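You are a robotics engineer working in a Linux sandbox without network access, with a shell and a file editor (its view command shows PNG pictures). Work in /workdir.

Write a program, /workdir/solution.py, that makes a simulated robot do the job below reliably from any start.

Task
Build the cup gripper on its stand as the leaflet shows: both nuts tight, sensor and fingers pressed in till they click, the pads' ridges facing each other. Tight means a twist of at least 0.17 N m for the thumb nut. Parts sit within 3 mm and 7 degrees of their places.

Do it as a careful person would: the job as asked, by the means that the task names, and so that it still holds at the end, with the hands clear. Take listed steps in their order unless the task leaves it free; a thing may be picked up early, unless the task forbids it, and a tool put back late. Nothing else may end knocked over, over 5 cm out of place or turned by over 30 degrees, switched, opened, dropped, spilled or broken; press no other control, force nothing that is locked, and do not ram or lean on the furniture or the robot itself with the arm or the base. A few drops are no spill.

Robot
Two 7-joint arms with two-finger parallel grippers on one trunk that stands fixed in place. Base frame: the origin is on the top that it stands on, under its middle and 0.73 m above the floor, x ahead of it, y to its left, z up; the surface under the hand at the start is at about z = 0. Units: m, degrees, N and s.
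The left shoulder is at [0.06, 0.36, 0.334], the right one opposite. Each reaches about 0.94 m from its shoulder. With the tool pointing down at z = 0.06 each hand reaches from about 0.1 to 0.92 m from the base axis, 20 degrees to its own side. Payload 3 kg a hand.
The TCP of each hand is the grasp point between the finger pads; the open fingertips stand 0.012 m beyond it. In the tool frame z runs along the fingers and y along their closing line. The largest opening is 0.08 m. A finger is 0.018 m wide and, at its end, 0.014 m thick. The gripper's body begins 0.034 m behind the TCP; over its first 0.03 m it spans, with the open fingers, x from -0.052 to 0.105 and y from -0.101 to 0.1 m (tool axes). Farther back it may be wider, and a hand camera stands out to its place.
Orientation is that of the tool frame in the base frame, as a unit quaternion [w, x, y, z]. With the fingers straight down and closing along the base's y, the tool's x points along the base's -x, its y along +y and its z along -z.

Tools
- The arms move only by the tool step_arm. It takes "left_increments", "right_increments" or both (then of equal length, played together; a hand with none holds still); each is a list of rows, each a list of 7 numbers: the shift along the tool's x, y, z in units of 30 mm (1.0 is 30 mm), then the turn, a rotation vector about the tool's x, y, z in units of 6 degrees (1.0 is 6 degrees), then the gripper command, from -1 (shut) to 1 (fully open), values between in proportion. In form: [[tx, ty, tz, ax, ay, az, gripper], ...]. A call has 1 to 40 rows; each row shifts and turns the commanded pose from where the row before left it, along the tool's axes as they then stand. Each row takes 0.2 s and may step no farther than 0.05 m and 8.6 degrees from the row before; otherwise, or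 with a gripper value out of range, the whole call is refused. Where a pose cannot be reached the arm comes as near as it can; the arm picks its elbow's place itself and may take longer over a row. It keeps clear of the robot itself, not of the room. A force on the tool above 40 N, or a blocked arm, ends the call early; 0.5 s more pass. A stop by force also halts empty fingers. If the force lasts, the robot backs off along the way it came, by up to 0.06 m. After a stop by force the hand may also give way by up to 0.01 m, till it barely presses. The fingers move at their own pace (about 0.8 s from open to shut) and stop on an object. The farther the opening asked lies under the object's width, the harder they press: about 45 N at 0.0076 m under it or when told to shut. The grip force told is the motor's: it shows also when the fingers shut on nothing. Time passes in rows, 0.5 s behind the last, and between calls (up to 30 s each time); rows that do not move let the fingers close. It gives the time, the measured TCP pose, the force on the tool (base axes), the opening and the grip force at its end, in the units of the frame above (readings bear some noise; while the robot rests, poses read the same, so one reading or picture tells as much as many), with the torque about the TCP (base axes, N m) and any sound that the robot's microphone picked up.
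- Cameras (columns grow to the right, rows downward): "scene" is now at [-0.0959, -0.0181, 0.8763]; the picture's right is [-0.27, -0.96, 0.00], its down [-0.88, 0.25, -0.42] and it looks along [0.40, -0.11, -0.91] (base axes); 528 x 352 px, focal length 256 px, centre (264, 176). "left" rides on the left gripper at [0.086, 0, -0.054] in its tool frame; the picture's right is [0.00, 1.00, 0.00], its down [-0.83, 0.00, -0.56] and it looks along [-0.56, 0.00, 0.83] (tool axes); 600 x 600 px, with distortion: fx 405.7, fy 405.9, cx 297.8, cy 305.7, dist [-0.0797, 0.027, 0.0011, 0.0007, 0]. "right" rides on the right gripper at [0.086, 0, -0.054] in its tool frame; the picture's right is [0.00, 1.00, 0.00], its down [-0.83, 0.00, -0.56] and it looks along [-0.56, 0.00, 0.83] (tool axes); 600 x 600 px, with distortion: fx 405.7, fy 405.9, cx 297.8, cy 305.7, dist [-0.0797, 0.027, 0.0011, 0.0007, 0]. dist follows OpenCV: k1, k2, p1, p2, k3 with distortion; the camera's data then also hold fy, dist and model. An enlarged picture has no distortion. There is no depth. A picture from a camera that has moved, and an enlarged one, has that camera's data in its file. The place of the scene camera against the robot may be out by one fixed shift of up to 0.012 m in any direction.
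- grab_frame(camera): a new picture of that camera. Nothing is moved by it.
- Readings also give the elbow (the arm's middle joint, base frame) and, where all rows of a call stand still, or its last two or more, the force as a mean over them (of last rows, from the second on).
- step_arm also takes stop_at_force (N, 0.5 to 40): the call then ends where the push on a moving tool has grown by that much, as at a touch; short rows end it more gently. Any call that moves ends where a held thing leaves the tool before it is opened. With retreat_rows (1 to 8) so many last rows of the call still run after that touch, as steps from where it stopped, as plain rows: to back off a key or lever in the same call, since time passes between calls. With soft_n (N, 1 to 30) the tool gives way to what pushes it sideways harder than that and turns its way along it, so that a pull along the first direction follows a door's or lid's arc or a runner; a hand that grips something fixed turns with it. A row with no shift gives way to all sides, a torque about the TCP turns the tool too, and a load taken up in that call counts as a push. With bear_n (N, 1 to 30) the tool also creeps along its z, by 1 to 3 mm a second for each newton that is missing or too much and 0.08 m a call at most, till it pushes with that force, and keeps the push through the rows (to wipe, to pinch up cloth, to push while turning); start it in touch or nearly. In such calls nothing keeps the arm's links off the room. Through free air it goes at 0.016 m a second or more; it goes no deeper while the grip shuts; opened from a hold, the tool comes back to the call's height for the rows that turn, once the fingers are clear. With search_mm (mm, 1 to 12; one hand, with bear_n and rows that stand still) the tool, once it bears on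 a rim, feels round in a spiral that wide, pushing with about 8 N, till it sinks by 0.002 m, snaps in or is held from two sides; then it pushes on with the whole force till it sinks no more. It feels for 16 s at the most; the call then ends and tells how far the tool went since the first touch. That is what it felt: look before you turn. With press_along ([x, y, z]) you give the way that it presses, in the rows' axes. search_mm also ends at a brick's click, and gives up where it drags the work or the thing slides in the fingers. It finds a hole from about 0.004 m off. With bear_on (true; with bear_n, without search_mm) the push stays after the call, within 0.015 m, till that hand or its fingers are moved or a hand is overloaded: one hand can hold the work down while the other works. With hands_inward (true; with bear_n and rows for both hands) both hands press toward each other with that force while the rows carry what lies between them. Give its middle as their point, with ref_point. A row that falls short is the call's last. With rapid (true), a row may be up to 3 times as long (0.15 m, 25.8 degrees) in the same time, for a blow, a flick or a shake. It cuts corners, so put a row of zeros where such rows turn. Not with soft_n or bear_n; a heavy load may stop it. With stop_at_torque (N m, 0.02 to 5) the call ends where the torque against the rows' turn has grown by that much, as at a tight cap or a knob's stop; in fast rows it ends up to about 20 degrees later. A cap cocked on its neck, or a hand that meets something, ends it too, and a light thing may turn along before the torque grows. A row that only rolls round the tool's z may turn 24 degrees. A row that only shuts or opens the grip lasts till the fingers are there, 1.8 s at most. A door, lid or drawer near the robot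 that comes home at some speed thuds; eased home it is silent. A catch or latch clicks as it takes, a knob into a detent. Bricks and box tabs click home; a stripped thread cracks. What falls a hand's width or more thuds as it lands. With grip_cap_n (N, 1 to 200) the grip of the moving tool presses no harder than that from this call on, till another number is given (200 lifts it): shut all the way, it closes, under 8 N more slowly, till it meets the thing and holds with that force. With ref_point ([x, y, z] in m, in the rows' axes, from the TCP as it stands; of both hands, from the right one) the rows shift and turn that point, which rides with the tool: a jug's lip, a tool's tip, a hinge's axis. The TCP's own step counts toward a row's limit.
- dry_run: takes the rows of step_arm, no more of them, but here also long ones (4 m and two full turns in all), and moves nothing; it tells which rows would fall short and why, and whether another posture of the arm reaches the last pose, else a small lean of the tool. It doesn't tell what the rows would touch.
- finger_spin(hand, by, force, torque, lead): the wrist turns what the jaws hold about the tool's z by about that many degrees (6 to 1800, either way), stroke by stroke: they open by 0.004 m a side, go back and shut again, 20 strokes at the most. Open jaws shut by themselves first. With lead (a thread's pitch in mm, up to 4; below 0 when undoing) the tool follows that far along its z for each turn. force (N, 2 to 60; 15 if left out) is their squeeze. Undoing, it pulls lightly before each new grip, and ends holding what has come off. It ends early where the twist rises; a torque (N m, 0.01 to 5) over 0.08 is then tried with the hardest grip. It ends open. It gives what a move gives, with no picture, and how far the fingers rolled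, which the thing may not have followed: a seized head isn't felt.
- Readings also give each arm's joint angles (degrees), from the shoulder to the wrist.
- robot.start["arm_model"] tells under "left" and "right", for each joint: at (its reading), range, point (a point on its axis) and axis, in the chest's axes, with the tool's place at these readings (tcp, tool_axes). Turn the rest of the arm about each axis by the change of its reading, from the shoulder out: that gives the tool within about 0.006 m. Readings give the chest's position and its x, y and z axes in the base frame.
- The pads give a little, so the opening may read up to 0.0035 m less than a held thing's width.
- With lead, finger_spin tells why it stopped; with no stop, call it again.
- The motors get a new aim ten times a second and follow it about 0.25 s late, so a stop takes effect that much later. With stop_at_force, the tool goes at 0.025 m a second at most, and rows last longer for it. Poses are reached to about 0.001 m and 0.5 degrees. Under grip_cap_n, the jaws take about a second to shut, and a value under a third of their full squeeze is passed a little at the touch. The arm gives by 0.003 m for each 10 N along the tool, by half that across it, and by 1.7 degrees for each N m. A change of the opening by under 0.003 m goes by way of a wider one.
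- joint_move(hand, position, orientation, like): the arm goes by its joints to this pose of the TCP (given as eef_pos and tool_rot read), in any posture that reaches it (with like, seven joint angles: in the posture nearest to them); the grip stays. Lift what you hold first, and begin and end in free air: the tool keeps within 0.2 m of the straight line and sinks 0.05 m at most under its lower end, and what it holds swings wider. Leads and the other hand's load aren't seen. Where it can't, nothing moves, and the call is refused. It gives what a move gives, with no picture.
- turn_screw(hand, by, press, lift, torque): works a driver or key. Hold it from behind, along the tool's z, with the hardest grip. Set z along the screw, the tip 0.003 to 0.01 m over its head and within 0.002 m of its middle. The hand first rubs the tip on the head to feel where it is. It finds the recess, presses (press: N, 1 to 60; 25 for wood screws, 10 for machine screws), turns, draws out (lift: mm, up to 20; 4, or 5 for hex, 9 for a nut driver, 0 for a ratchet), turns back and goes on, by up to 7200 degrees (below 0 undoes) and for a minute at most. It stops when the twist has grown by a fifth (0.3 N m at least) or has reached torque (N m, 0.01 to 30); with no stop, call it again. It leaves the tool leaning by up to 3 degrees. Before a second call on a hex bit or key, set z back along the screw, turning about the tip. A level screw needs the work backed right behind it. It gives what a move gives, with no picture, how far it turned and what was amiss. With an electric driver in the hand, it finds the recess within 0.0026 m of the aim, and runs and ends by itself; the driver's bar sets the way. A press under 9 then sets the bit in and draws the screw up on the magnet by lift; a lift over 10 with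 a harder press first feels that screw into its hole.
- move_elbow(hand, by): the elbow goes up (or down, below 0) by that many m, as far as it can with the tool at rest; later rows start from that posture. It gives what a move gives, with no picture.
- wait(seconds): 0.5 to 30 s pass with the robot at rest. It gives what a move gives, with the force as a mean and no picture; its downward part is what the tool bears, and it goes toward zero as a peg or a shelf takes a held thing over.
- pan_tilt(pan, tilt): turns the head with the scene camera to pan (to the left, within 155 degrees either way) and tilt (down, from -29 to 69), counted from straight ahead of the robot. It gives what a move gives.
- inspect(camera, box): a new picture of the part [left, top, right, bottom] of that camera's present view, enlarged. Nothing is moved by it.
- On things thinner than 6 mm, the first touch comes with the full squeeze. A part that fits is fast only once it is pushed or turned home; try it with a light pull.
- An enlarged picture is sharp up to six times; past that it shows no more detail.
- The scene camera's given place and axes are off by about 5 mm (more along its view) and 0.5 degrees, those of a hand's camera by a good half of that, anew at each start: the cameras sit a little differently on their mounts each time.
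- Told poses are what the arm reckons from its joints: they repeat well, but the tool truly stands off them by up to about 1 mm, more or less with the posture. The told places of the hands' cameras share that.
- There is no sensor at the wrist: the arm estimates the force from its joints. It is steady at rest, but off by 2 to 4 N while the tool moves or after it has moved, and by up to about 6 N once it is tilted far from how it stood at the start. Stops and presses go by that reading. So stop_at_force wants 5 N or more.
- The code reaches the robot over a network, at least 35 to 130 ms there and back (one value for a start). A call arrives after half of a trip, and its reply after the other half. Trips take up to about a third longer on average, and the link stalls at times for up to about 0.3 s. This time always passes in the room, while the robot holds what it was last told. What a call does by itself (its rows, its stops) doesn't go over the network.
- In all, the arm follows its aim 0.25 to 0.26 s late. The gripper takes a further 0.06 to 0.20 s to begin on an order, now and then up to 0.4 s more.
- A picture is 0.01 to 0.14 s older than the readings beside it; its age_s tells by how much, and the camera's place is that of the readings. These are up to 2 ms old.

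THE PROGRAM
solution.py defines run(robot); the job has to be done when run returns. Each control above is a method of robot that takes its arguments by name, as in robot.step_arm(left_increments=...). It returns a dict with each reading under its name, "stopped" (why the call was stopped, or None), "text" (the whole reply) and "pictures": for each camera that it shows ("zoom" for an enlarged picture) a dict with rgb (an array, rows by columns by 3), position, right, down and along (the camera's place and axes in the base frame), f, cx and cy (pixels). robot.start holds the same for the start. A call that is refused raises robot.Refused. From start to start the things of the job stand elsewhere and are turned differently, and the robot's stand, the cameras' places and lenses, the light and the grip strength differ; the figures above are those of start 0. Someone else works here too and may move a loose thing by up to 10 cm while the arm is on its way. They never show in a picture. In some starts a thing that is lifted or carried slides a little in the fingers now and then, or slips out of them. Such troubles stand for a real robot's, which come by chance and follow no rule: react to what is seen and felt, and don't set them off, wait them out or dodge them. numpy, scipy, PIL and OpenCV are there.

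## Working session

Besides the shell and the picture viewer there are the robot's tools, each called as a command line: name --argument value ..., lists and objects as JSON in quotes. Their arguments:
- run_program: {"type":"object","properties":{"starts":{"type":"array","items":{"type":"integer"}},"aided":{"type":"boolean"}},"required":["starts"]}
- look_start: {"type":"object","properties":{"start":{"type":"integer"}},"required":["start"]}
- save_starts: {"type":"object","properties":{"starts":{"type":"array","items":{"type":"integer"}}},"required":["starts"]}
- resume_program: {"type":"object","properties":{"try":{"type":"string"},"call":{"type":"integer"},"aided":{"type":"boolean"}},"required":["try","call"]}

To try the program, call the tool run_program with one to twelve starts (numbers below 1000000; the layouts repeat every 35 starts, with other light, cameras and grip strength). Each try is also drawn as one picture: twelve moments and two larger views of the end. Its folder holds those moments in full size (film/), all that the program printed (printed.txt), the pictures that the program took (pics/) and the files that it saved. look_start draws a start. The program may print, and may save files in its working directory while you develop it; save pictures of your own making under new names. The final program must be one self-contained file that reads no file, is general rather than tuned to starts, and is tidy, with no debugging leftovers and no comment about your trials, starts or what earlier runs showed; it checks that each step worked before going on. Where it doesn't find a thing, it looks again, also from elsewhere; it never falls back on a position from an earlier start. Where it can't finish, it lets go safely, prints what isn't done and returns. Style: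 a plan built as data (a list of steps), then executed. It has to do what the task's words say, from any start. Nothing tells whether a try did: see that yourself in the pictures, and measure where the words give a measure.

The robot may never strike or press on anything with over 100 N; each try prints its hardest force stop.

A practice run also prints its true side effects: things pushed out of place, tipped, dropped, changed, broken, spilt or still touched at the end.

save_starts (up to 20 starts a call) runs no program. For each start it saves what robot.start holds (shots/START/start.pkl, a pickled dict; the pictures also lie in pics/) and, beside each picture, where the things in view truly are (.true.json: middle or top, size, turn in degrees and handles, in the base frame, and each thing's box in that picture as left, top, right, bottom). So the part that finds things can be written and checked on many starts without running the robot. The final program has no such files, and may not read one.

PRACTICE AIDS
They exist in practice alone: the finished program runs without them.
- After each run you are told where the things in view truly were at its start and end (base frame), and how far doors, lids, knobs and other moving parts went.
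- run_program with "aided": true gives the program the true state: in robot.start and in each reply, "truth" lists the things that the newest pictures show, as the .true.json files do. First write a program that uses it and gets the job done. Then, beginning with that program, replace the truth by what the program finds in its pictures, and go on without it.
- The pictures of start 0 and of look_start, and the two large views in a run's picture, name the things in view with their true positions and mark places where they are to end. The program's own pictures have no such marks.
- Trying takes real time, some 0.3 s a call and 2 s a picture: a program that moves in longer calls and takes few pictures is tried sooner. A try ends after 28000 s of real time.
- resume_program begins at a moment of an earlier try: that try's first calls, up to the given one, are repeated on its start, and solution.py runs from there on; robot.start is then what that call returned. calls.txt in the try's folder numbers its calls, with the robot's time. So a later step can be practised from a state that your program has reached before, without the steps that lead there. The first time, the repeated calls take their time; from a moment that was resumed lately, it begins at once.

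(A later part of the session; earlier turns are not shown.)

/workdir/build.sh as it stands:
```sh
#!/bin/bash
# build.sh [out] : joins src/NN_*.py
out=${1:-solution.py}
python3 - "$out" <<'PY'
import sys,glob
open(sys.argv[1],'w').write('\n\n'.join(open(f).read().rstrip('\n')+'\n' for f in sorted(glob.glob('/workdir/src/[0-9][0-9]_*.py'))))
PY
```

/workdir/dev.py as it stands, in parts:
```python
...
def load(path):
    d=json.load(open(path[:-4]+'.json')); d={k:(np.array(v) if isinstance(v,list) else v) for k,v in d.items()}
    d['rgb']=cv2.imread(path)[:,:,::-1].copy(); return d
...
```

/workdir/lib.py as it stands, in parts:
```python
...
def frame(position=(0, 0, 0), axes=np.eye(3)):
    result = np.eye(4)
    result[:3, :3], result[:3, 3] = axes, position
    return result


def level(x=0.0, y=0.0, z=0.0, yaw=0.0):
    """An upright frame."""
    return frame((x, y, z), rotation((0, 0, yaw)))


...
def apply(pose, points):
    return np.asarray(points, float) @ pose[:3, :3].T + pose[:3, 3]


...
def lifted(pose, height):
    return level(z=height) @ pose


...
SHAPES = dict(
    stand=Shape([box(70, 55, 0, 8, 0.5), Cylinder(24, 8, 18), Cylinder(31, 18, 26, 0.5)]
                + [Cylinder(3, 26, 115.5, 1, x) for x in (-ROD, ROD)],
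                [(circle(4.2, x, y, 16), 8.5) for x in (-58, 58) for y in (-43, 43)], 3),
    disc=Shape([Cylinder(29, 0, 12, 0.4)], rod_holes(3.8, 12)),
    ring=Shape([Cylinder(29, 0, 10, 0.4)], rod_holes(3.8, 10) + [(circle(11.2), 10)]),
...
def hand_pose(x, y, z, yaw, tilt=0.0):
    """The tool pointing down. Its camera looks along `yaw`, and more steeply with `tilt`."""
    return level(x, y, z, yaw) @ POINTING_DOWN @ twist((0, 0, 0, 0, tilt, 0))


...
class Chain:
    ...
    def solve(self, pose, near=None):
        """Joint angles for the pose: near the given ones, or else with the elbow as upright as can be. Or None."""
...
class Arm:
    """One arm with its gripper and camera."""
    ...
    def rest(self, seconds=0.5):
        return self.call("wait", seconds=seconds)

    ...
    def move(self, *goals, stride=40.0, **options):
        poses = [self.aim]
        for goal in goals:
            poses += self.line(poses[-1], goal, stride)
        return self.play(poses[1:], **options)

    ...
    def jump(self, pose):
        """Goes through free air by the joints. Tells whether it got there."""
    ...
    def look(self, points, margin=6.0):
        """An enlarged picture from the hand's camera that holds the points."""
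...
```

```bash
cd /workdir && cat src/30_vision.py src/40_arm.py dev.py mont.py t_fit.py
```

```text
# ------------------------------------------------------------------ vision

def sample(image, pixels):
    """The image at sub-pixel places; zero outside of it."""
    flat = pixels.reshape(-1, 2).astype(np.float32)
    padded = np.zeros((-(-len(flat) // 1024) * 1024 or 1024, 2), np.float32)
    padded[:len(flat)] = flat
    values = cv2.remap(image, padded.reshape(-1, 1024, 2), None, cv2.INTER_LINEAR)
    return values.reshape(len(padded), -1)[:len(flat)].reshape(pixels.shape[:-1] + image.shape[2:])


class View:
    """An enlarged picture (free of distortion) and the frame of the camera that took it."""

    def __init__(self, picture, pose):
        self.rgb, self.pose = picture["rgb"], pose
        self.f, self.centre = picture["f"], np.array([picture["cx"], picture["cy"]]) - 0.5
        self.size = np.array(self.rgb.shape[1::-1])
        self.cache = {}

    @property
    def eye(self):
        return self.pose[:3, 3]

    def project(self, points):
        local = (points - self.eye) @ self.pose[:3, :3]
        return self.centre + self.f * local[..., :2] / np.maximum(local[..., 2:], 1.0)

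    def on_level(self, pixels, z):
        rays = np.c_[(pixels - self.centre) / self.f, np.ones(len(pixels))] @ self.pose[:3, :3].T
        return self.eye + rays * ((z - self.eye[2]) / np.minimum(rays[:, 2], -0.05))[:, None]

    def inside(self, pixels, margin=3):
        return np.all((pixels >= margin) & (pixels < self.size - 1 - margin), axis=-1)

    def scale(self, point):
        """Pixels to the millimetre at that point."""
        return self.f / max((point - self.eye) @ self.pose[:3, 2], 1.0)

    def tones(self, blur):
        """Logarithmic brightness, redness and blueness."""
        if ("tones", blur) not in self.cache:
            red, green, blue = cv2.split(np.log(cv2.GaussianBlur(self.rgb.astype(np.float32), (0, 0), blur) + 10))
            self.cache["tones", blur] = cv2.merge([(red + green + blue) / 3, red - green, blue - green])
        return self.cache["tones", blur]

    def tensor(self, blur):
        """Products of the colour gradient, scaled so that a step of one gives about one."""
        if ("tensor", blur) not in self.cache:
            tones = self.tones(blur) * np.float32([1, 2, 1.5]) * (2.5 * np.hypot(blur, 0.9) / 8)
            gx, gy = cv2.Sobel(tones, -1, 1, 0), cv2.Sobel(tones, -1, 0, 1)
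            self.cache["tensor", blur] = cv2.merge([np.sum(g, axis=2) for g in (gx * gx, gx * gy, gy * gy)])
        return self.cache["tensor", blur]

    def edge_map(self, blur):
        """Saturated edge strength, with the doubled angle of the edge's normal."""
        if ("edges", blur) not in self.cache:
            xx, xy, yy = cv2.split(self.tensor(blur))
            self.cache["edges", blur] = cv2.merge([xx - yy, 2 * xy]) / (xx + yy + EDGE_CONTRAST ** 2)[..., None]
        return self.cache["edges", blur]

    def outline(self, shape, pose, screens=()):
        """The shape's edges that show here: their points (shape's frame), pixels and normals."""
        points, tangents = shape.edges(apply(inv(pose), self.eye))
        world = apply(pose, points)
        pixels = self.project(world)
        way = unit(self.project(apply(pose, points + 0.1 * tangents)) - pixels)
        keep = self.inside(pixels) & ~self.hidden(world, screens)
        return points[keep], pixels[keep], np.c_[way[:, 1], -way[:, 0]][keep]

    def hidden(self, points, screens):
        """Which points lie behind any of the (shape, pose) pairs."""
        result = np.zeros(len(points), bool)
        for shape, pose in screens:
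            back = inv(pose)
            result |= shape.hides(apply(back, points), apply(back, self.eye))
        return result

    def support(self, pixels, normals, blur):
        """How well edges at these pixels are borne out, from -1 to 1."""
        doubled = np.stack([normals[:, 0] ** 2 - normals[:, 1] ** 2, 2 * normals[:, 0] * normals[:, 1]], axis=-1)
        return np.sum(sample(self.edge_map(blur), pixels) * doubled, axis=-1)

    def nearest_edges(self, pixels, normals, reach):
        """For each pixel the way along its normal to the best edge within reach, and that edge's weight."""
        steps = np.arange(-np.ceil(reach) - 1, np.ceil(reach) + 1.1, 0.5)
        xx, xy, yy = np.moveaxis(sample(self.tensor(1.2), pixels[:, None] + normals[:, None] * steps[:, None]), 2, 0)
        nx, ny = normals[:, :1], normals[:, 1:]
        across = np.maximum(xx * nx * nx + 2 * xy * nx * ny + yy * ny * ny, 0)
        strength = np.sqrt(across)
        before, here, after = strength[:, :-2], strength[:, 1:-1], strength[:, 2:]
        weight = (across / (xx + yy + EDGE_CONTRAST ** 2))[:, 1:-1] ** 2 * ((here >= before) & (here > after))
        merit = weight * np.sqrt(here) * np.exp(-(steps[1:-1] / reach) ** 2)
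        best = np.arange(len(pixels)), merit.argmax(axis=1)
        bend = np.minimum(before[best] - 2 * here[best] + after[best], -1e-9)
        return steps[1:-1][best[1]] + np.clip(0.25 * (before[best] - after[best]) / bend, -0.5, 0.5), weight[best]


def edge_score(view, shape, pose, screens=(), tolerance=0.4):
    """The share of the shape's edges that the picture shows within the tolerance."""
    _, pixels, normals = view.outline(shape, pose, screens)
    if len(pixels) < 20:
        return 0.0
    reach = max(1.0, tolerance * view.scale(apply(pose, shape.middle)))
    way, weight = view.nearest_edges(pixels, normals, reach)
    return float(np.mean(np.sqrt(weight) * (abs(way) <= reach)))


def search(view, shape, poses, ways, reach, step, screens=(), keep=4):
    """Shifts each pose over a grid along two directions; gives the best (score, pose) pairs."""
    ticks = np.arange(-reach, reach + step / 2, step)
    shifts = np.stack(np.meshgrid(ticks, ticks), axis=-1).reshape(-1, 2) @ np.asarray(ways, float)
    blur = max(1.0, round(0.6 * step * view.scale(apply(poses[0], shape.middle)) * 2) / 2)
    found = []
    for pose in poses:
        points, _, normals = view.outline(shape, pose, screens)
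        if len(points) >= 20:
            some = slice(None, None, 1 + len(points) // 220)
            pixels = view.project(apply(pose, points[some]) + shifts[:, None])
            scores = view.support(pixels, normals[some], blur).mean(axis=1)
            found.append((float(scores.max()), frame(shifts[scores.argmax()]) @ pose))
    return sorted(found, key=lambda pair: -pair[0])[:keep]


def edge_equations(view, shape, pose, screens, reach):
    """Weighted linear equations for small twists of the shape and of the camera."""
    points, pixels, normals = view.outline(shape, pose, screens)
    if len(points) < 10:
        return np.zeros((0, 6)), np.zeros((0, 6)), np.zeros(0)
    reach = max(1.5, reach * view.scale(apply(pose, shape.middle)))
    way, weight = view.nearest_edges(pixels, normals, reach)
    weight = np.sqrt(weight / (1 + (2.5 * way / reach) ** 2)) * 2 / reach
    local = apply(inv(view.pose) @ pose, points)
    slope = np.c_[normals, -np.sum(normals * local[:, :2], axis=1) / local[:, 2]] * view.f / local[:, 2:]
    own = slope @ view.pose[:3, :3].T @ pose[:3, :3]
    of_shape = np.c_[own, np.radians(np.cross(points, own))]
    of_camera = -np.c_[slope, np.radians(np.cross(local, slope))]
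    return of_shape * weight[:, None], of_camera * weight[:, None], way * weight


def fit(views, shape, pose, spread, reaches=(1.5, 1.0, 0.7, 0.5, 0.35, 0.35)):
    """Moves the pose till its edges meet those in the (view, screens) pairs.

    `spread` tells how far each of the six freedoms of the shape's frame may be off."""
    start, stiffness = pose, 1 / np.maximum(spread, 1e-4)
    for reach in reaches:
        parts = [edge_equations(view, shape, pose, screens, reach) for view, screens in views]
        rows = np.vstack([0.3 * part[0] for part in parts] + [np.diag(stiffness)])
        values = np.concatenate([0.3 * part[2] for part in parts] + [stiffness * offset(pose, start)])
        pose = pose @ twist(np.linalg.lstsq(rows, values, rcond=None)[0])
    return pose
# -------------------------------------------------------------------- arms

POINTING_DOWN = np.diag([-1.0, 1.0, -1.0, 1.0])
FULL_OPENING = 80.0
JOINT_MARGINS = (6, 6, 6, 3, 6, 6, 8)


def hand_pose(x, y, z, yaw, tilt=0.0):
    """The tool pointing down. Its camera looks along `yaw`, and more steeply with `tilt`."""
    return level(x, y, z, yaw) @ POINTING_DOWN @ twist((0, 0, 0, 0, tilt, 0))


def camera_frame(picture):
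    axes = np.c_[picture["right"], picture["down"], picture["along"]]
    return frame(1000 * np.asarray(picture["position"]), Rotation.from_matrix(axes).as_matrix())


class Chain:
    """The joints of one arm."""

    def __init__(self, model, chest):
        self.rest, self.range = np.array(model["at"]), np.array(model["range"])
        self.points = 1000 * (np.array(model["point"]) + chest)
        self.axes = unit(np.array(model["axis"]))
        self.tool = frame(1000 * (np.array(model["tcp"]) + chest), np.array(model["tool_axes"]).T)
        self.base = self.points[0, :2]

    def forward(self, joints):
        """The tool's frame, and a point and the direction of each joint's axis."""
        turn, shift, points, axes = np.eye(3), np.zeros(3), [], []
        for point, axis, angle in zip(self.points, self.axes, joints - self.rest):
            points.append(turn @ point + shift)
            axes.append(turn @ axis)
            turn = turn @ rotation(axis * angle)
            shift = points[-1] - turn @ point
        return frame(shift, turn) @ self.tool, np.array(points), np.array(axes)

    def bearing(self, pose):
        x, y = pose[:2, 3] - self.base
        return np.degrees(np.arctan2(y, x))

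    def solve(self, pose, near=None):
        """Joint angles for the pose: near the given ones, or else with the elbow as upright as can be. Or None."""
        if near is not None:
            return self.converge(pose, near, 0)
        sense = np.sign(self.axes[0, 2])
        bearing = self.bearing(pose)
        roll = -sense * wrap(np.degrees(np.arctan2(-pose[0, 1], pose[1, 1])) - bearing)
        swings = (0, 1, -1) if norm(pose[:2, 3] - self.base) < 350 else (0,)
        for swing in swings:
            seed = [sense * bearing - 70 * swing, -40 if swing else 10, 50 * swing, 165 if swing else 135,
                    80 * swing, 60 if swing else 35, roll - 90 * swing]
            seed[6] = self.range[6].mean() + wrap(seed[6] - self.range[6].mean())
            joints = self.converge(pose, np.array(seed, float), 0 if swing else 6)
            if joints is not None:
                return joints
        return None

    def converge(self, pose, joints, upright_turns):
        low, high = (self.range + np.outer(JOINT_MARGINS, (1, -1))).T
        joints = np.clip(joints, low, high)
        for turn in range(30):
            tool, points, axes = self.forward(joints)
            error = np.r_[(pose[:3, 3] - tool[:3, 3]) / 300, cv2.Rodrigues(pose[:3, :3] @ tool[:3, :3].T)[0][:, 0]]
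            if turn >= upright_turns and norm(error) < 1e-3:
                return joints
            jacobian = np.r_[np.cross(axes, tool[:3, 3] - points).T / 300, axes.T]
            wish = np.eye(7)[2] * -0.5 * np.radians(joints[2]) * (turn < upright_turns)
            for _ in range(2):
                inverse = jacobian.T @ inv(jacobian @ jacobian.T + 1e-3 * np.eye(6))
                step = np.degrees(inverse @ error + wish - inverse @ jacobian @ wish)
                stuck = ((joints <= low) & (step < 0)) | ((joints >= high) & (step > 0))
                if not stuck.any():
                    break
                jacobian = jacobian * ~stuck
            joints = np.clip(joints + step * min(1.0, 20 / max(abs(step).max(), 1e-6)), low, high)
        return None


class Arm:
    """One arm with its gripper and camera."""

    def __init__(self, robot, name):
        self.robot, self.name = robot, name
        self.chain = Chain(robot.start["arm_model"][name], np.array(robot.start["chest position"]))
        self.side = 1 if name == "left" else -1
        self.lens = robot.start["pictures"][name]
        self.read(robot.start)
        self.aim, self.opening = self.pose, FULL_OPENING
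        self.mount = inv(self.pose) @ camera_frame(self.lens)

    def read(self, reply):
        w, x, y, z = reply[self.name + "_tool_rot"]
        self.pose = frame(1000 * np.array(reply[self.name + "_eef_pos"]), Rotation.from_quat([x, y, z, w]).as_matrix())
        self.force = np.array(reply.get(self.name + "_mean force", reply[self.name + "_contact_force"]))
        self.width = 1000 * reply[self.name + "_width"]
        self.joints = np.array(reply[self.name + "_joint angles"])
        self.reply = reply
        return reply

    def call(self, control, **arguments):
        return self.read(getattr(self.robot, control)(**arguments))

    def rest(self, seconds=0.5):
        return self.call("wait", seconds=seconds)

    def play(self, poses, **options):
        """Steps through the poses, one row each. Gives the reason why it stopped, or None."""
        grip = float(np.clip(2 * self.opening / FULL_OPENING - 1, -1, 1))
        for first in range(0, len(poses), 40):
            rows = []
            for pose in poses[first:first + 40]:
                rows.append([*(offset(self.aim, pose) / (30, 30, 30, 6, 6, 6)).tolist(), grip])
                self.aim = pose
            stopped = self.call("step_arm", **{self.name + "_increments": rows}, **options)["stopped"]
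            error = offset(self.aim, self.pose)
            if stopped or "bear_n" in options or "soft_n" in options or norm(error[:3]) > 4 or norm(error[3:]) > 3:
                self.aim = self.pose
            if stopped:
                return stopped
        return None

    @staticmethod
    def line(start, goal, stride=40.0, swing=7.5):
        """Poses along a straight line, without the start."""
        step = offset(start, goal)
        count = int(np.ceil(max(norm(step[:3]) / stride, norm(step[3:]) / swing, 1e-6)))
        return [start @ twist(step * (i + 1) / count) for i in range(count)]

    def move(self, *goals, stride=40.0, **options):
        poses = [self.aim]
        for goal in goals:
            poses += self.line(poses[-1], goal, stride)
        return self.play(poses[1:], **options)

    def set_opening(self, opening, **options):
        self.opening = float(np.clip(opening, 0, FULL_OPENING))
        return self.play([self.aim], **options)

    def jump(self, pose):
        """Goes through free air by the joints. Tells whether it got there."""
        joints = self.chain.solve(pose)
        if joints is None:
            return False
        x, y, z, w = Rotation.from_matrix(pose[:3, :3]).as_quat().tolist()
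        try:
            self.call("joint_move", hand=self.name, position=(pose[:3, 3] / 1000).tolist(),
                      orientation=[w, x, y, z], like=joints.tolist())
        except self.robot.Refused:
            return False
        arrived = norm(offset(pose, self.pose)) < 4
        self.aim = pose if arrived else self.pose
        return arrived

    def look(self, points, margin=6.0):
        """An enlarged picture from the hand's camera that holds the points."""
        local = apply(inv(self.pose @ self.mount), points)
        flat = local[:, :2] / np.maximum(local[:, 2:], 20)
        squared = np.minimum(np.sum(flat ** 2, axis=1, keepdims=True), 1.5)
        bent = flat * (1 + self.lens["dist"][0] * squared + self.lens["dist"][1] * squared ** 2)
        pixels = self.lens["f"] * bent + (self.lens["cx"], self.lens["cy"])
        size = self.lens["rgb"].shape[0]
        low, high = np.clip(pixels.min(axis=0), 0, size), np.clip(pixels.max(axis=0), 0, size)
        half = np.clip((high - low).max() / 2 + margin * self.lens["f"] / max(local[:, 2].mean(), 20), 50, size / 2)
        middle = np.clip((low + high) / 2, half, size - half)
        corners = np.clip(np.round(np.r_[middle - half, middle + half]), 0, size)
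        picture = self.robot.inspect(camera=self.name, box=[int(c) for c in corners])["pictures"]["zoom"]
        view = View(picture, self.pose @ self.mount)
        view.tool, view.told = self.pose, camera_frame(picture)
        return view
import json,cv2,numpy as np
np.set_printoptions(precision=2,suppress=True,linewidth=170)
def load(path):
    d=json.load(open(path[:-4]+'.json')); d={k:(np.array(v) if isinstance(v,list) else v) for k,v in d.items()}
    d['rgb']=cv2.imread(path)[:,:,::-1].copy(); return d
def ray(p,u,v):
    d=p['along']+p['right']*(u-p['cx'])/p['f']+p['down']*(v-p['cy'])/p['f']; return d/np.linalg.norm(d)
def onz(p,u,v,z):
    d=ray(p,u,v); return (p['position']+d*(z-p['position'][2])/d[2])*1000
def tri(*obs):
    A=np.zeros((3,3));b=np.zeros(3)
    for p,u,v in obs:
        d=ray(p,u,v);M=np.eye(3)-np.outer(d,d);A+=M;b+=M@p['position']
    return np.linalg.solve(A,b)*1000
def mkview(path):
    import lib
    p=load(path); return lib.View(p,lib.frame(p['position']*1000,np.c_[p['right'],p['down'],p['along']]))
def draw(view,items,gam=0.7,screens=(),k=1):
    im=(255*(view.rgb[:,:,::-1]/255.)**gam).astype('u1').copy()
    if k!=1: im=cv2.resize(im,None,fx=k,fy=k,interpolation=cv2.INTER_CUBIC)
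    for shape,pose in items:
        _,px,_=view.outline(shape,pose,screens)
        for u,v in (px+.5)*k-.5: cv2.circle(im,(int(round(u*16)),int(round(v*16))),14,(255,0,255),-1,cv2.LINE_AA,4)
    return im
def tile(ims,cols,out):
    H=max(i.shape[0] for i in ims); W=max(i.shape[1] for i in ims)
    ims=[cv2.copyMakeBorder(i,0,H-i.shape[0],0,W-i.shape[1],0) for i in ims]
    while len(ims)%cols: ims.append(np.zeros_like(ims[0]))
    cv2.imwrite(out,np.vstack([np.hstack(ims[i:i+cols]) for i in range(0,len(ims),cols)]))
import sys,cv2,numpy as np,glob
# mont.py out cols size gamma files...
out,cols,size,gam=sys.argv[1],int(sys.argv[2]),int(sys.argv[3]),float(sys.argv[4])
ims=[]
for f in sys.argv[5:]:
    im=cv2.imread(f); k=size/max(im.shape[:2]); im=cv2.resize(im,None,fx=k,fy=k,interpolation=cv2.INTER_AREA if k<1 else cv2.INTER_CUBIC)
    im=(255*(im/255.)**gam).astype(np.uint8)
    cv2.putText(im,f.split('/')[-1][:-4],(3,14),0,0.5,(0,255,255),1); ims.append(im)
H=max(i.shape[0] for i in ims); W=max(i.shape[1] for i in ims)
ims=[cv2.copyMakeBorder(i,0,H-i.shape[0],0,W-i.shape[1],0) for i in ims]
while len(ims)%cols: ims.append(np.zeros_like(ims[0]))
cv2.imwrite(out,np.vstack([np.hstack(ims[i:i+cols]) for i in range(0,len(ims),cols)]))
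from dev import *
from lib import *
import sys,time
A='runs/005_start0/pics/%03d_zoom.png';B='runs/006_start0/pics/%03d_zoom.png';C='runs/007_start0/pics/%03d_zoom.png'
L=[('stand',B%34,(360.6,-148.9,0,90)),('slide',B%8,(345,-452,0,-81)),('slide',B%45,(345,-452,0,-81)),('finger',B%20,(426,-290,12,-80)),('finger',B%41,(426,-290,12,-80)),('motor',A%28,(263,143,0,-89)),
('rail',C%14,(371,50,0,-68)),('rail',C%7,(371,50,0,-68)),('cover',A%12,(368,192,0,-87)),('pinion',A%20,(383,296,0,0)),('nut',B%27,(451,-126,0,0)),('stop',A%35,(454,116,0,-168))]
ims=[]
for n,f,p in L:
    v=mkview(f); s=SHAPES[n]; t=time.time()
    c=search(v,s,[level(*p[:3],p[3]+a) for a in (-2,0,2)],np.eye(3)[:2],6,.7)
    P=fit([(v,())],s,c[0][1],(9,9,3,0,0,9))
    print(n,round(c[0][0],2),P[:3,3],round(yaw_of(P),1),round(edge_score(v,s,P),2),round(time.time()-t,2))
    ims.append(draw(v,[(s,P)],.55))
tile(ims[:6],3,'v/a.png');tile(ims[6:],3,'v/b.png')
```

```bash
cd /workdir && python3 mont.py v/b.png 2 700 0.8 runs/007_start0/pics/046_zoom.png runs/007_start0/pics/047_zoom.png && ls runs/008_start6 runs/008_start6/pics | head -50 && cat solution.py | tail -40
```

```text
runs/008_start6:
calls.txt
film
film.png
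pics
printed.txt
solution.py
survey.pkl

runs/008_start6/pics:
000_left.json
000_left.png
000_right.json
000_right.png
000_scene.json
000_scene.png
007_scene.json
007_scene.png
008_zoom.json
008_zoom.png
009_zoom.json
009_zoom.png
010_zoom.json
010_zoom.png
011_zoom.json
011_zoom.png
012_zoom.json
012_zoom.png
013_zoom.json
013_zoom.png
014_zoom.json
014_zoom.png
015_zoom.json
015_zoom.png
016_zoom.json
016_zoom.png
019_zoom.json
019_zoom.png
020_zoom.json
020_zoom.png
024_zoom.json
024_zoom.png
025_zoom.json
025_zoom.png
030_zoom.json
030_zoom.png
031_zoom.json
031_zoom.png
034_zoom.json
034_zoom.png
        half = np.clip((high - low).max() / 2 + margin * self.lens["f"] / max(local[:, 2].mean(), 20), 50, size / 2)
        middle = np.clip((low + high) / 2, half, size - half)
        corners = np.clip(np.round(np.r_[middle - half, middle + half]), 0, size)
        picture = self.robot.inspect(camera=self.name, box=[int(c) for c in corners])["pictures"]["zoom"]
        view = View(picture, self.pose @ self.mount)
        view.tool, view.told = self.pose, camera_frame(picture)
        return view

def run(robot):
    import pickle
    L,R=Arm(robot,'left'),Arm(robot,'right')
    out=[];truth={}
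    def note(r):
        for t in r.get('truth',[]): truth[t['name'],tuple(np.round(t['centre'],2))]=t
    note(robot.start)
    def park(a):
        b=np.radians(60); return hand_pose(60+420*np.cos(b),a.side*(360+420*np.sin(b)),380,60*a.side)
    for a in (L,R):
        a.move(frame((*a.pose[:2,3],380),a.pose[:3,:3]))
    for a in (L,R):
        if not a.jump(park(a)): print('no park')
    robot.pan_tilt(pan=0,tilt=65)
    r=robot.grab_frame(camera='scene'); p=r['pictures']['scene']; note(r)
    whole=View(p,camera_frame(p)); out.append(('whole',p,None))
    for x in (140,350,570):
        for y in (400,0,-400):
            c=whole.project(np.array([x,y,0.])); w=250*whole.scale(np.array([x,y,0.])); h=w*352/528
            c=np.clip(c,(w,h),(528-w,352-h))
            r=robot.inspect(camera='scene',box=[int(round(v)) for v in (c[0]-w,c[1]-h,c[0]+w,c[1]+h)]); note(r)
            out.append(('scene',r['pictures']['zoom'],None))
    for a in (L,R):
        for x,y,yaw in ((450,400,0),(330,100,-45)):
            if not a.jump(hand_pose(x,y*a.side,350,yaw*a.side,25)): print('no jump',x,y)
            a.rest()
            for bx in ([0,70,350,420],[250,70,600,420]):
                r=robot.inspect(camera=a.name,box=bx); note(r)
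                out.append((a.name,r['pictures']['zoom'],a.pose))
        a.jump(park(a))
    robot.pan_tilt(pan=0,tilt=-29)
    pickle.dump((out,list(truth.values())),open('survey.pkl','wb'))
```

View /workdir/v/b.png

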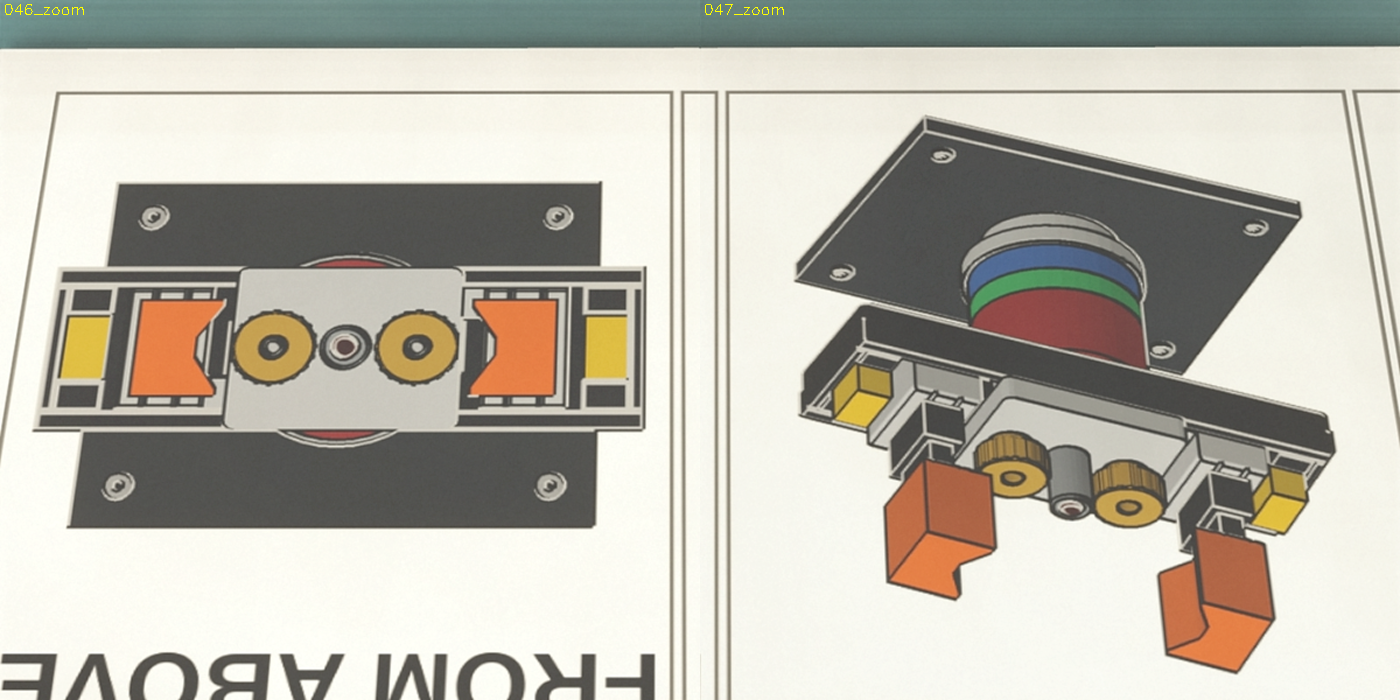

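View /workdir/v/a.png

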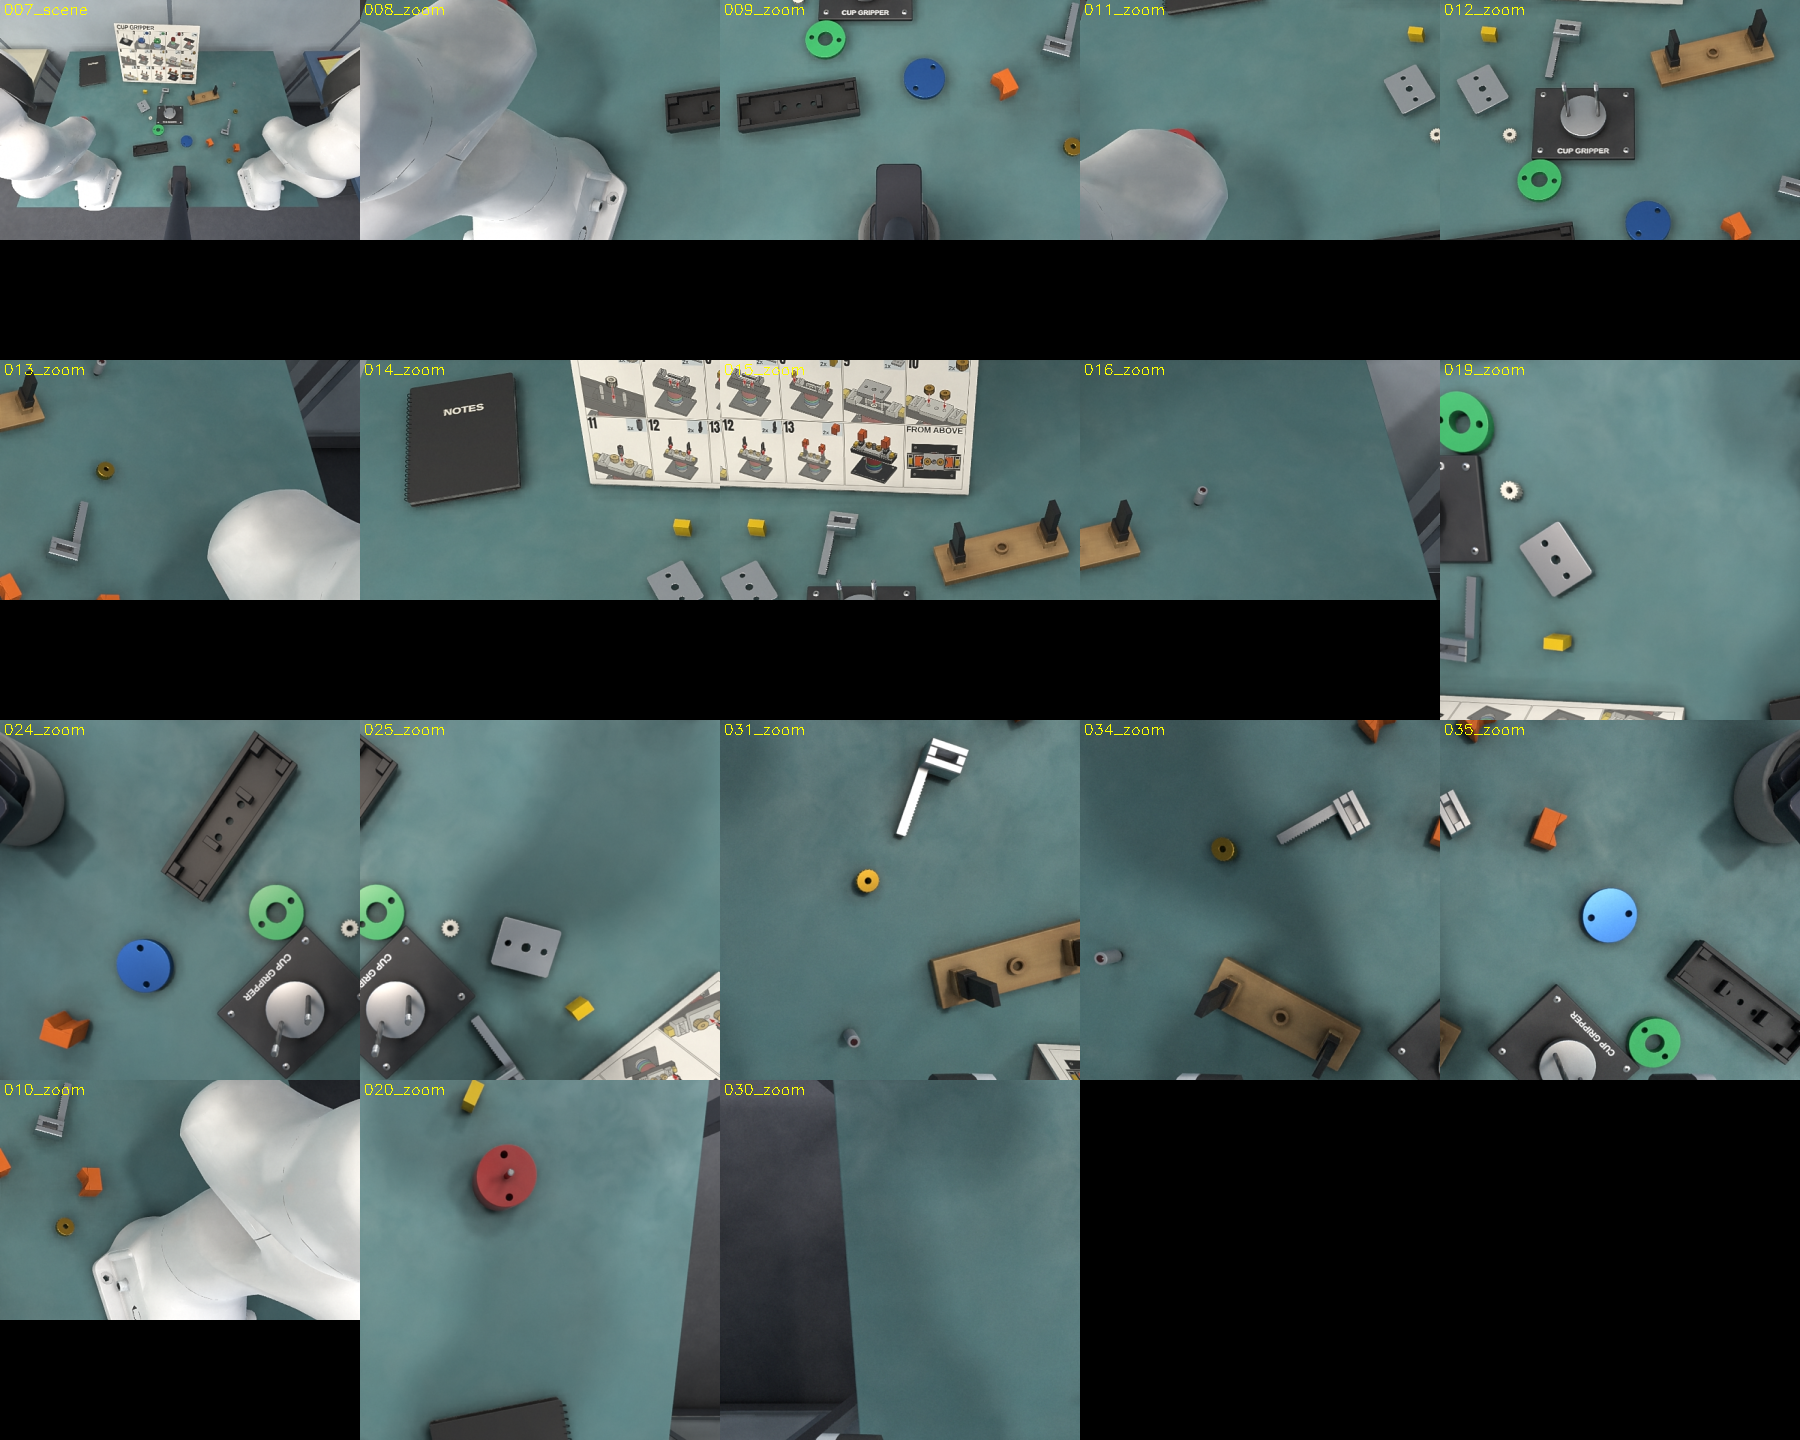

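```bash
cd /workdir && cat > t_tr.py <<'E'
import pickle,glob,collections,numpy as np
cnt=collections.Counter()
for s in range(35):
    f=glob.glob('runs/0[01][089]_start%d/survey.pkl'%s)[0]
    v,t=pickle.load(open(f,'rb'))
    if s in(17,):
        for x in t: print(x)
    for x in t: cnt[x['name']]+=1
print(cnt)
E
python3 t_tr.py; cat shots/0/pics/000_scene.true.json | head -c 900; echo; ls shots/0 shots/0/pics
```

```text
{'name': 'adapter disc', 'centre': [0.237, 0.307, 0.006], 'size': [0.058, 0.058, 0.012], 'yaw': -167.0, 'tilt': 0, 'foot_top_z': [0.0, 0.012]}
{'name': 'light ring', 'centre': [0.266, 0.199, 0.005], 'size': [0.058, 0.058, 0.01], 'yaw': -95.0, 'tilt': 0, 'foot_top_z': [0.0, 0.01]}
{'name': 'motor block', 'centre': [0.304, 0.016, 0.024], 'size': [0.058, 0.058, 0.048], 'yaw': 140.0, 'tilt': 0, 'foot_top_z': [0.0, 0.048]}
{'name': 'rail housing', 'centre': [0.39, 0.327, 0.009], 'size': [0.166, 0.052, 0.019], 'yaw': -147.0, 'tilt': 0, 'foot_top_z': [0.0, 0.019]}
{'name': 'cover plate', 'centre': [0.512, -0.053, 0.005], 'size': [0.064, 0.052, 0.01], 'yaw': -112.0, 'tilt': 0, 'foot_top_z': [0.0, 0.01]}
{'name': 'toothed slide', 'centre': [0.132, 0.015, 0.011], 'size': [0.092, 0.038, 0.022], 'yaw': -97.0, 'tilt': 0, 'foot_top_z': [0.0, 0.022]}
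{'name': 'end stop', 'centre': [0.423, -0.112, 0.011], 'size': [0.012, 0.02, 0.022], 'yaw': -4.0, 'tilt': 0, 'foot_top_z': [0.0, 0.022]}
{'name': 'cup pad', 'centre': [0.255, -0.315, 0.017], 'size': [0.024, 0.031, 0.034], 'yaw': 160.0, 'tilt': 0, 'foot_top_z': [0.0, 0.034]}
{'name': 'toothed slide', 'centre': [0.131, -0.193, 0.011], 'size': [0.092, 0.038, 0.022], 'yaw': -70.0, 'tilt': 0, 'foot_top_z': [0.0, 0.022]}
{'name': 'cup pad', 'centre': [0.55, -0.507, 0.017], 'size': [0.024, 0.031, 0.034], 'yaw': 149.0, 'tilt': 0, 'foot_top_z': [0.0, 0.034]}
{'name': 'thumb nut', 'centre': [0.329, -0.245, 0.008], 'size': [0.023, 0.022, 0.016], 'yaw': -155.0, 'tilt': 0, 'foot_top_z': [0.0, 0.016]}
{'name': 'gripper finger', 'centre': [0.483, -0.322, 0.048], 'size': [0.014, 0.028, 0.072], 'yaw': -118.0, 'tilt': 0, 'foot_top_z': [0.012, 0.084]}
{'name': 'thumb nut', 'centre': [0.314, -0.388, 0.008], 'size': [0.023, 0.022, 0.016], 'yaw': 14.0, 'tilt': 0, 'foot_top_z': [0.0, 0.016]}
{'name': 'gripper finger', 'centre': [0.424, -0.431, 0.048], 'size': [0.014, 0.028, 0.072], 'yaw': -118.0, 'tilt': 0, 'foot_top_z': [0.012, 0.084]}
{'name': 'cup sensor', 'centre': [0.524, -0.059, 0.026], 'size': [0.014, 0.014, 0.032], 'yaw': -91.0, 'tilt': 0, 'foot_top_z': [0.01, 0.042]}
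{'name': 'leaflet', 'centre': [0.676, -0.098, 0.133], 'size': [0.42, 0.193, 0.265], 'yaw': -89.0, 'tilt': 0, 'foot_top_z': [0.0, 0.265]}
{'name': 'pinion', 'centre': [0.15, 0.153, 0.005], 'size': [0.016, 0.016, 0.01], 'yaw': 174.0, 'tilt': 0, 'foot_top_z': [0.0, 0.01]}
{'name': 'end stop', 'centre': [0.318, 0.111, 0.011], 'size': [0.012, 0.02, 0.022], 'yaw': -77.0, 'tilt': 0, 'foot_top_z': [0.0, 0.022]}
{'name': 'notebook', 'centre': [0.66, 0.32, 0.007], 'size': [0.155, 0.21, 0.013], 'yaw': -78.0, 'tilt': 0, 'foot_top_z': [0.0, 0.013]}
{'name': 'parts holder', 'centre': [0.453, -0.377, 0.012], 'size': [0.17, 0.056, 0.024], 'yaw': -118.0, 'tilt': 0, 'foot_top_z': [0.0, 0.024]}
Counter({'toothed slide': 70, 'thumb nut': 70, 'gripper finger': 70, 'cup pad': 69, 'end stop': 66, 'adapter disc': 35, 'light ring': 35, 'motor block': 35, 'rail housing': 35, 'cover plate': 35, 'pinion': 35, 'cup sensor': 33, 'parts holder': 28, 'leaflet': 26, 'notebook': 18})
{"time_s": 0.0, "things": [{"name": "adapter disc", "centre": [0.175, 0.194, 0.006], "size": [0.058, 0.058, 0.012], "yaw": 123.0, "tilt": 0, "foot_top_z": [0.0, 0.012], "box": [174, 221, 192, 238]}, {"name": "light ring", "centre": [0.119, -0.137, 0.005], "size": [0.058, 0.058, 0.01], "yaw": -163.0, "tilt": 0, "foot_top_z": [0.0, 0.01], "box": [272, 211, 288, 228]}, {"name": "motor block", "centre": [0.263, 0.143, 0.024], "size": [0.058, 0.058, 0.048], "yaw": -89.0, "tilt": 0, "foot_top_z": [0.0, 0.048], "box": [184, 193, 202, 211]}, {"name": "rail housing", "centre": [0.371, 0.05, 0.009], "size": [0.166, 0.052, 0.019], "yaw": -68.0, "tilt": 0, "foot_top_z": [0.0, 0.019], "box": [190, 152, 235, 188]}, {"name": "cover plate", "centre": [0.368, 0.192, 0.005], "size": [0.064, 0.052, 0.01], "yaw": -87.0, "tilt": 0, "foot_top_z":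 [0.0, 0.01], "box": [166, 171, 186, 189]}, {"name": "toothed sl
shots/0:
pics
start.pkl

shots/0/pics:
000_left.json
000_left.png
000_left.true.json
000_right.json
000_right.png
000_right.true.json
000_scene.json
000_scene.png
000_scene.true.json
```

```bash
cd /workdir && ./build.sh lib.py && cp lib.py solution.py && cat >> solution.py <<'E'

def run(robot):
    import pickle
    L,R=Arm(robot,'left'),Arm(robot,'right')
    out=[]
    def park(a):
        b=np.radians(60); return hand_pose(60+420*np.cos(b),a.side*(360+420*np.sin(b)),380,60*a.side)
    for a in (L,R):
        a.move(frame((*a.pose[:2,3],380),a.pose[:3,:3]))
    for a in (L,R):
        if not a.jump(park(a)): print('no park')
    robot.pan_tilt(pan=0,tilt=-29)
    S=level(360.6,-148.9,0,90); pts=apply(S,SHAPES['stand'].corners)
    for a in (L,R):
        y0=-90*a.side
        first=True
        for yaw,tilt,z,back in ((0,0,260,50),(0,0,190,20),(0,0,140,0),(0,0,140,30),(45,0,190,20),(90,0,190,20),(135,0,190,20),(180,0,190,20),(-45,0,190,20),(-90,0,190,20),(0,25,190,-40),(90,25,190,-40),(0,-10,190,50),(0,0,190,20)):
            w=y0+yaw*a.side; c,s=np.cos(np.radians(w)),np.sin(np.radians(w))
            P=hand_pose(360.6-back*c,-148.9-back*s,z,w,tilt)
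            if first: print(a.jump(P)); first=False
            else:
                if a.chain.solve(P) is None: print('no',yaw); continue
                a.move(level(*P[:3,3],w)@inv(level(*a.aim[:3,3],w))@a.aim) if 0 else None
                # turn the long way round in yaw steps
                w0=prev; n=int(abs(yaw-w0)//45)+1
                for k in range(1,n):
                    wk=y0+(w0+(yaw-w0)*k/n)*a.side
                    a.move(hand_pose(360.6,-148.9,190,wk))
                a.move(P)
            prev=yaw
            a.rest(1.0)
            v=a.look(pts)
            out.append((a.name,yaw,tilt,z,dict(rgb=v.rgb,f=v.f,cx=v.centre[0]+.5,cy=v.centre[1]+.5),v.tool,v.told,a.joints,a.aim))
        a.move(lifted(a.aim,100))
        a.jump(park(a))
    pickle.dump((out,{a.name:a.mount for a in (L,R)},robot.start['arm_model']),open('cal.pkl','wb'))
    print(list(a.reply.keys())); print(a.reply['text'])
E
```

```text
(no output)
```

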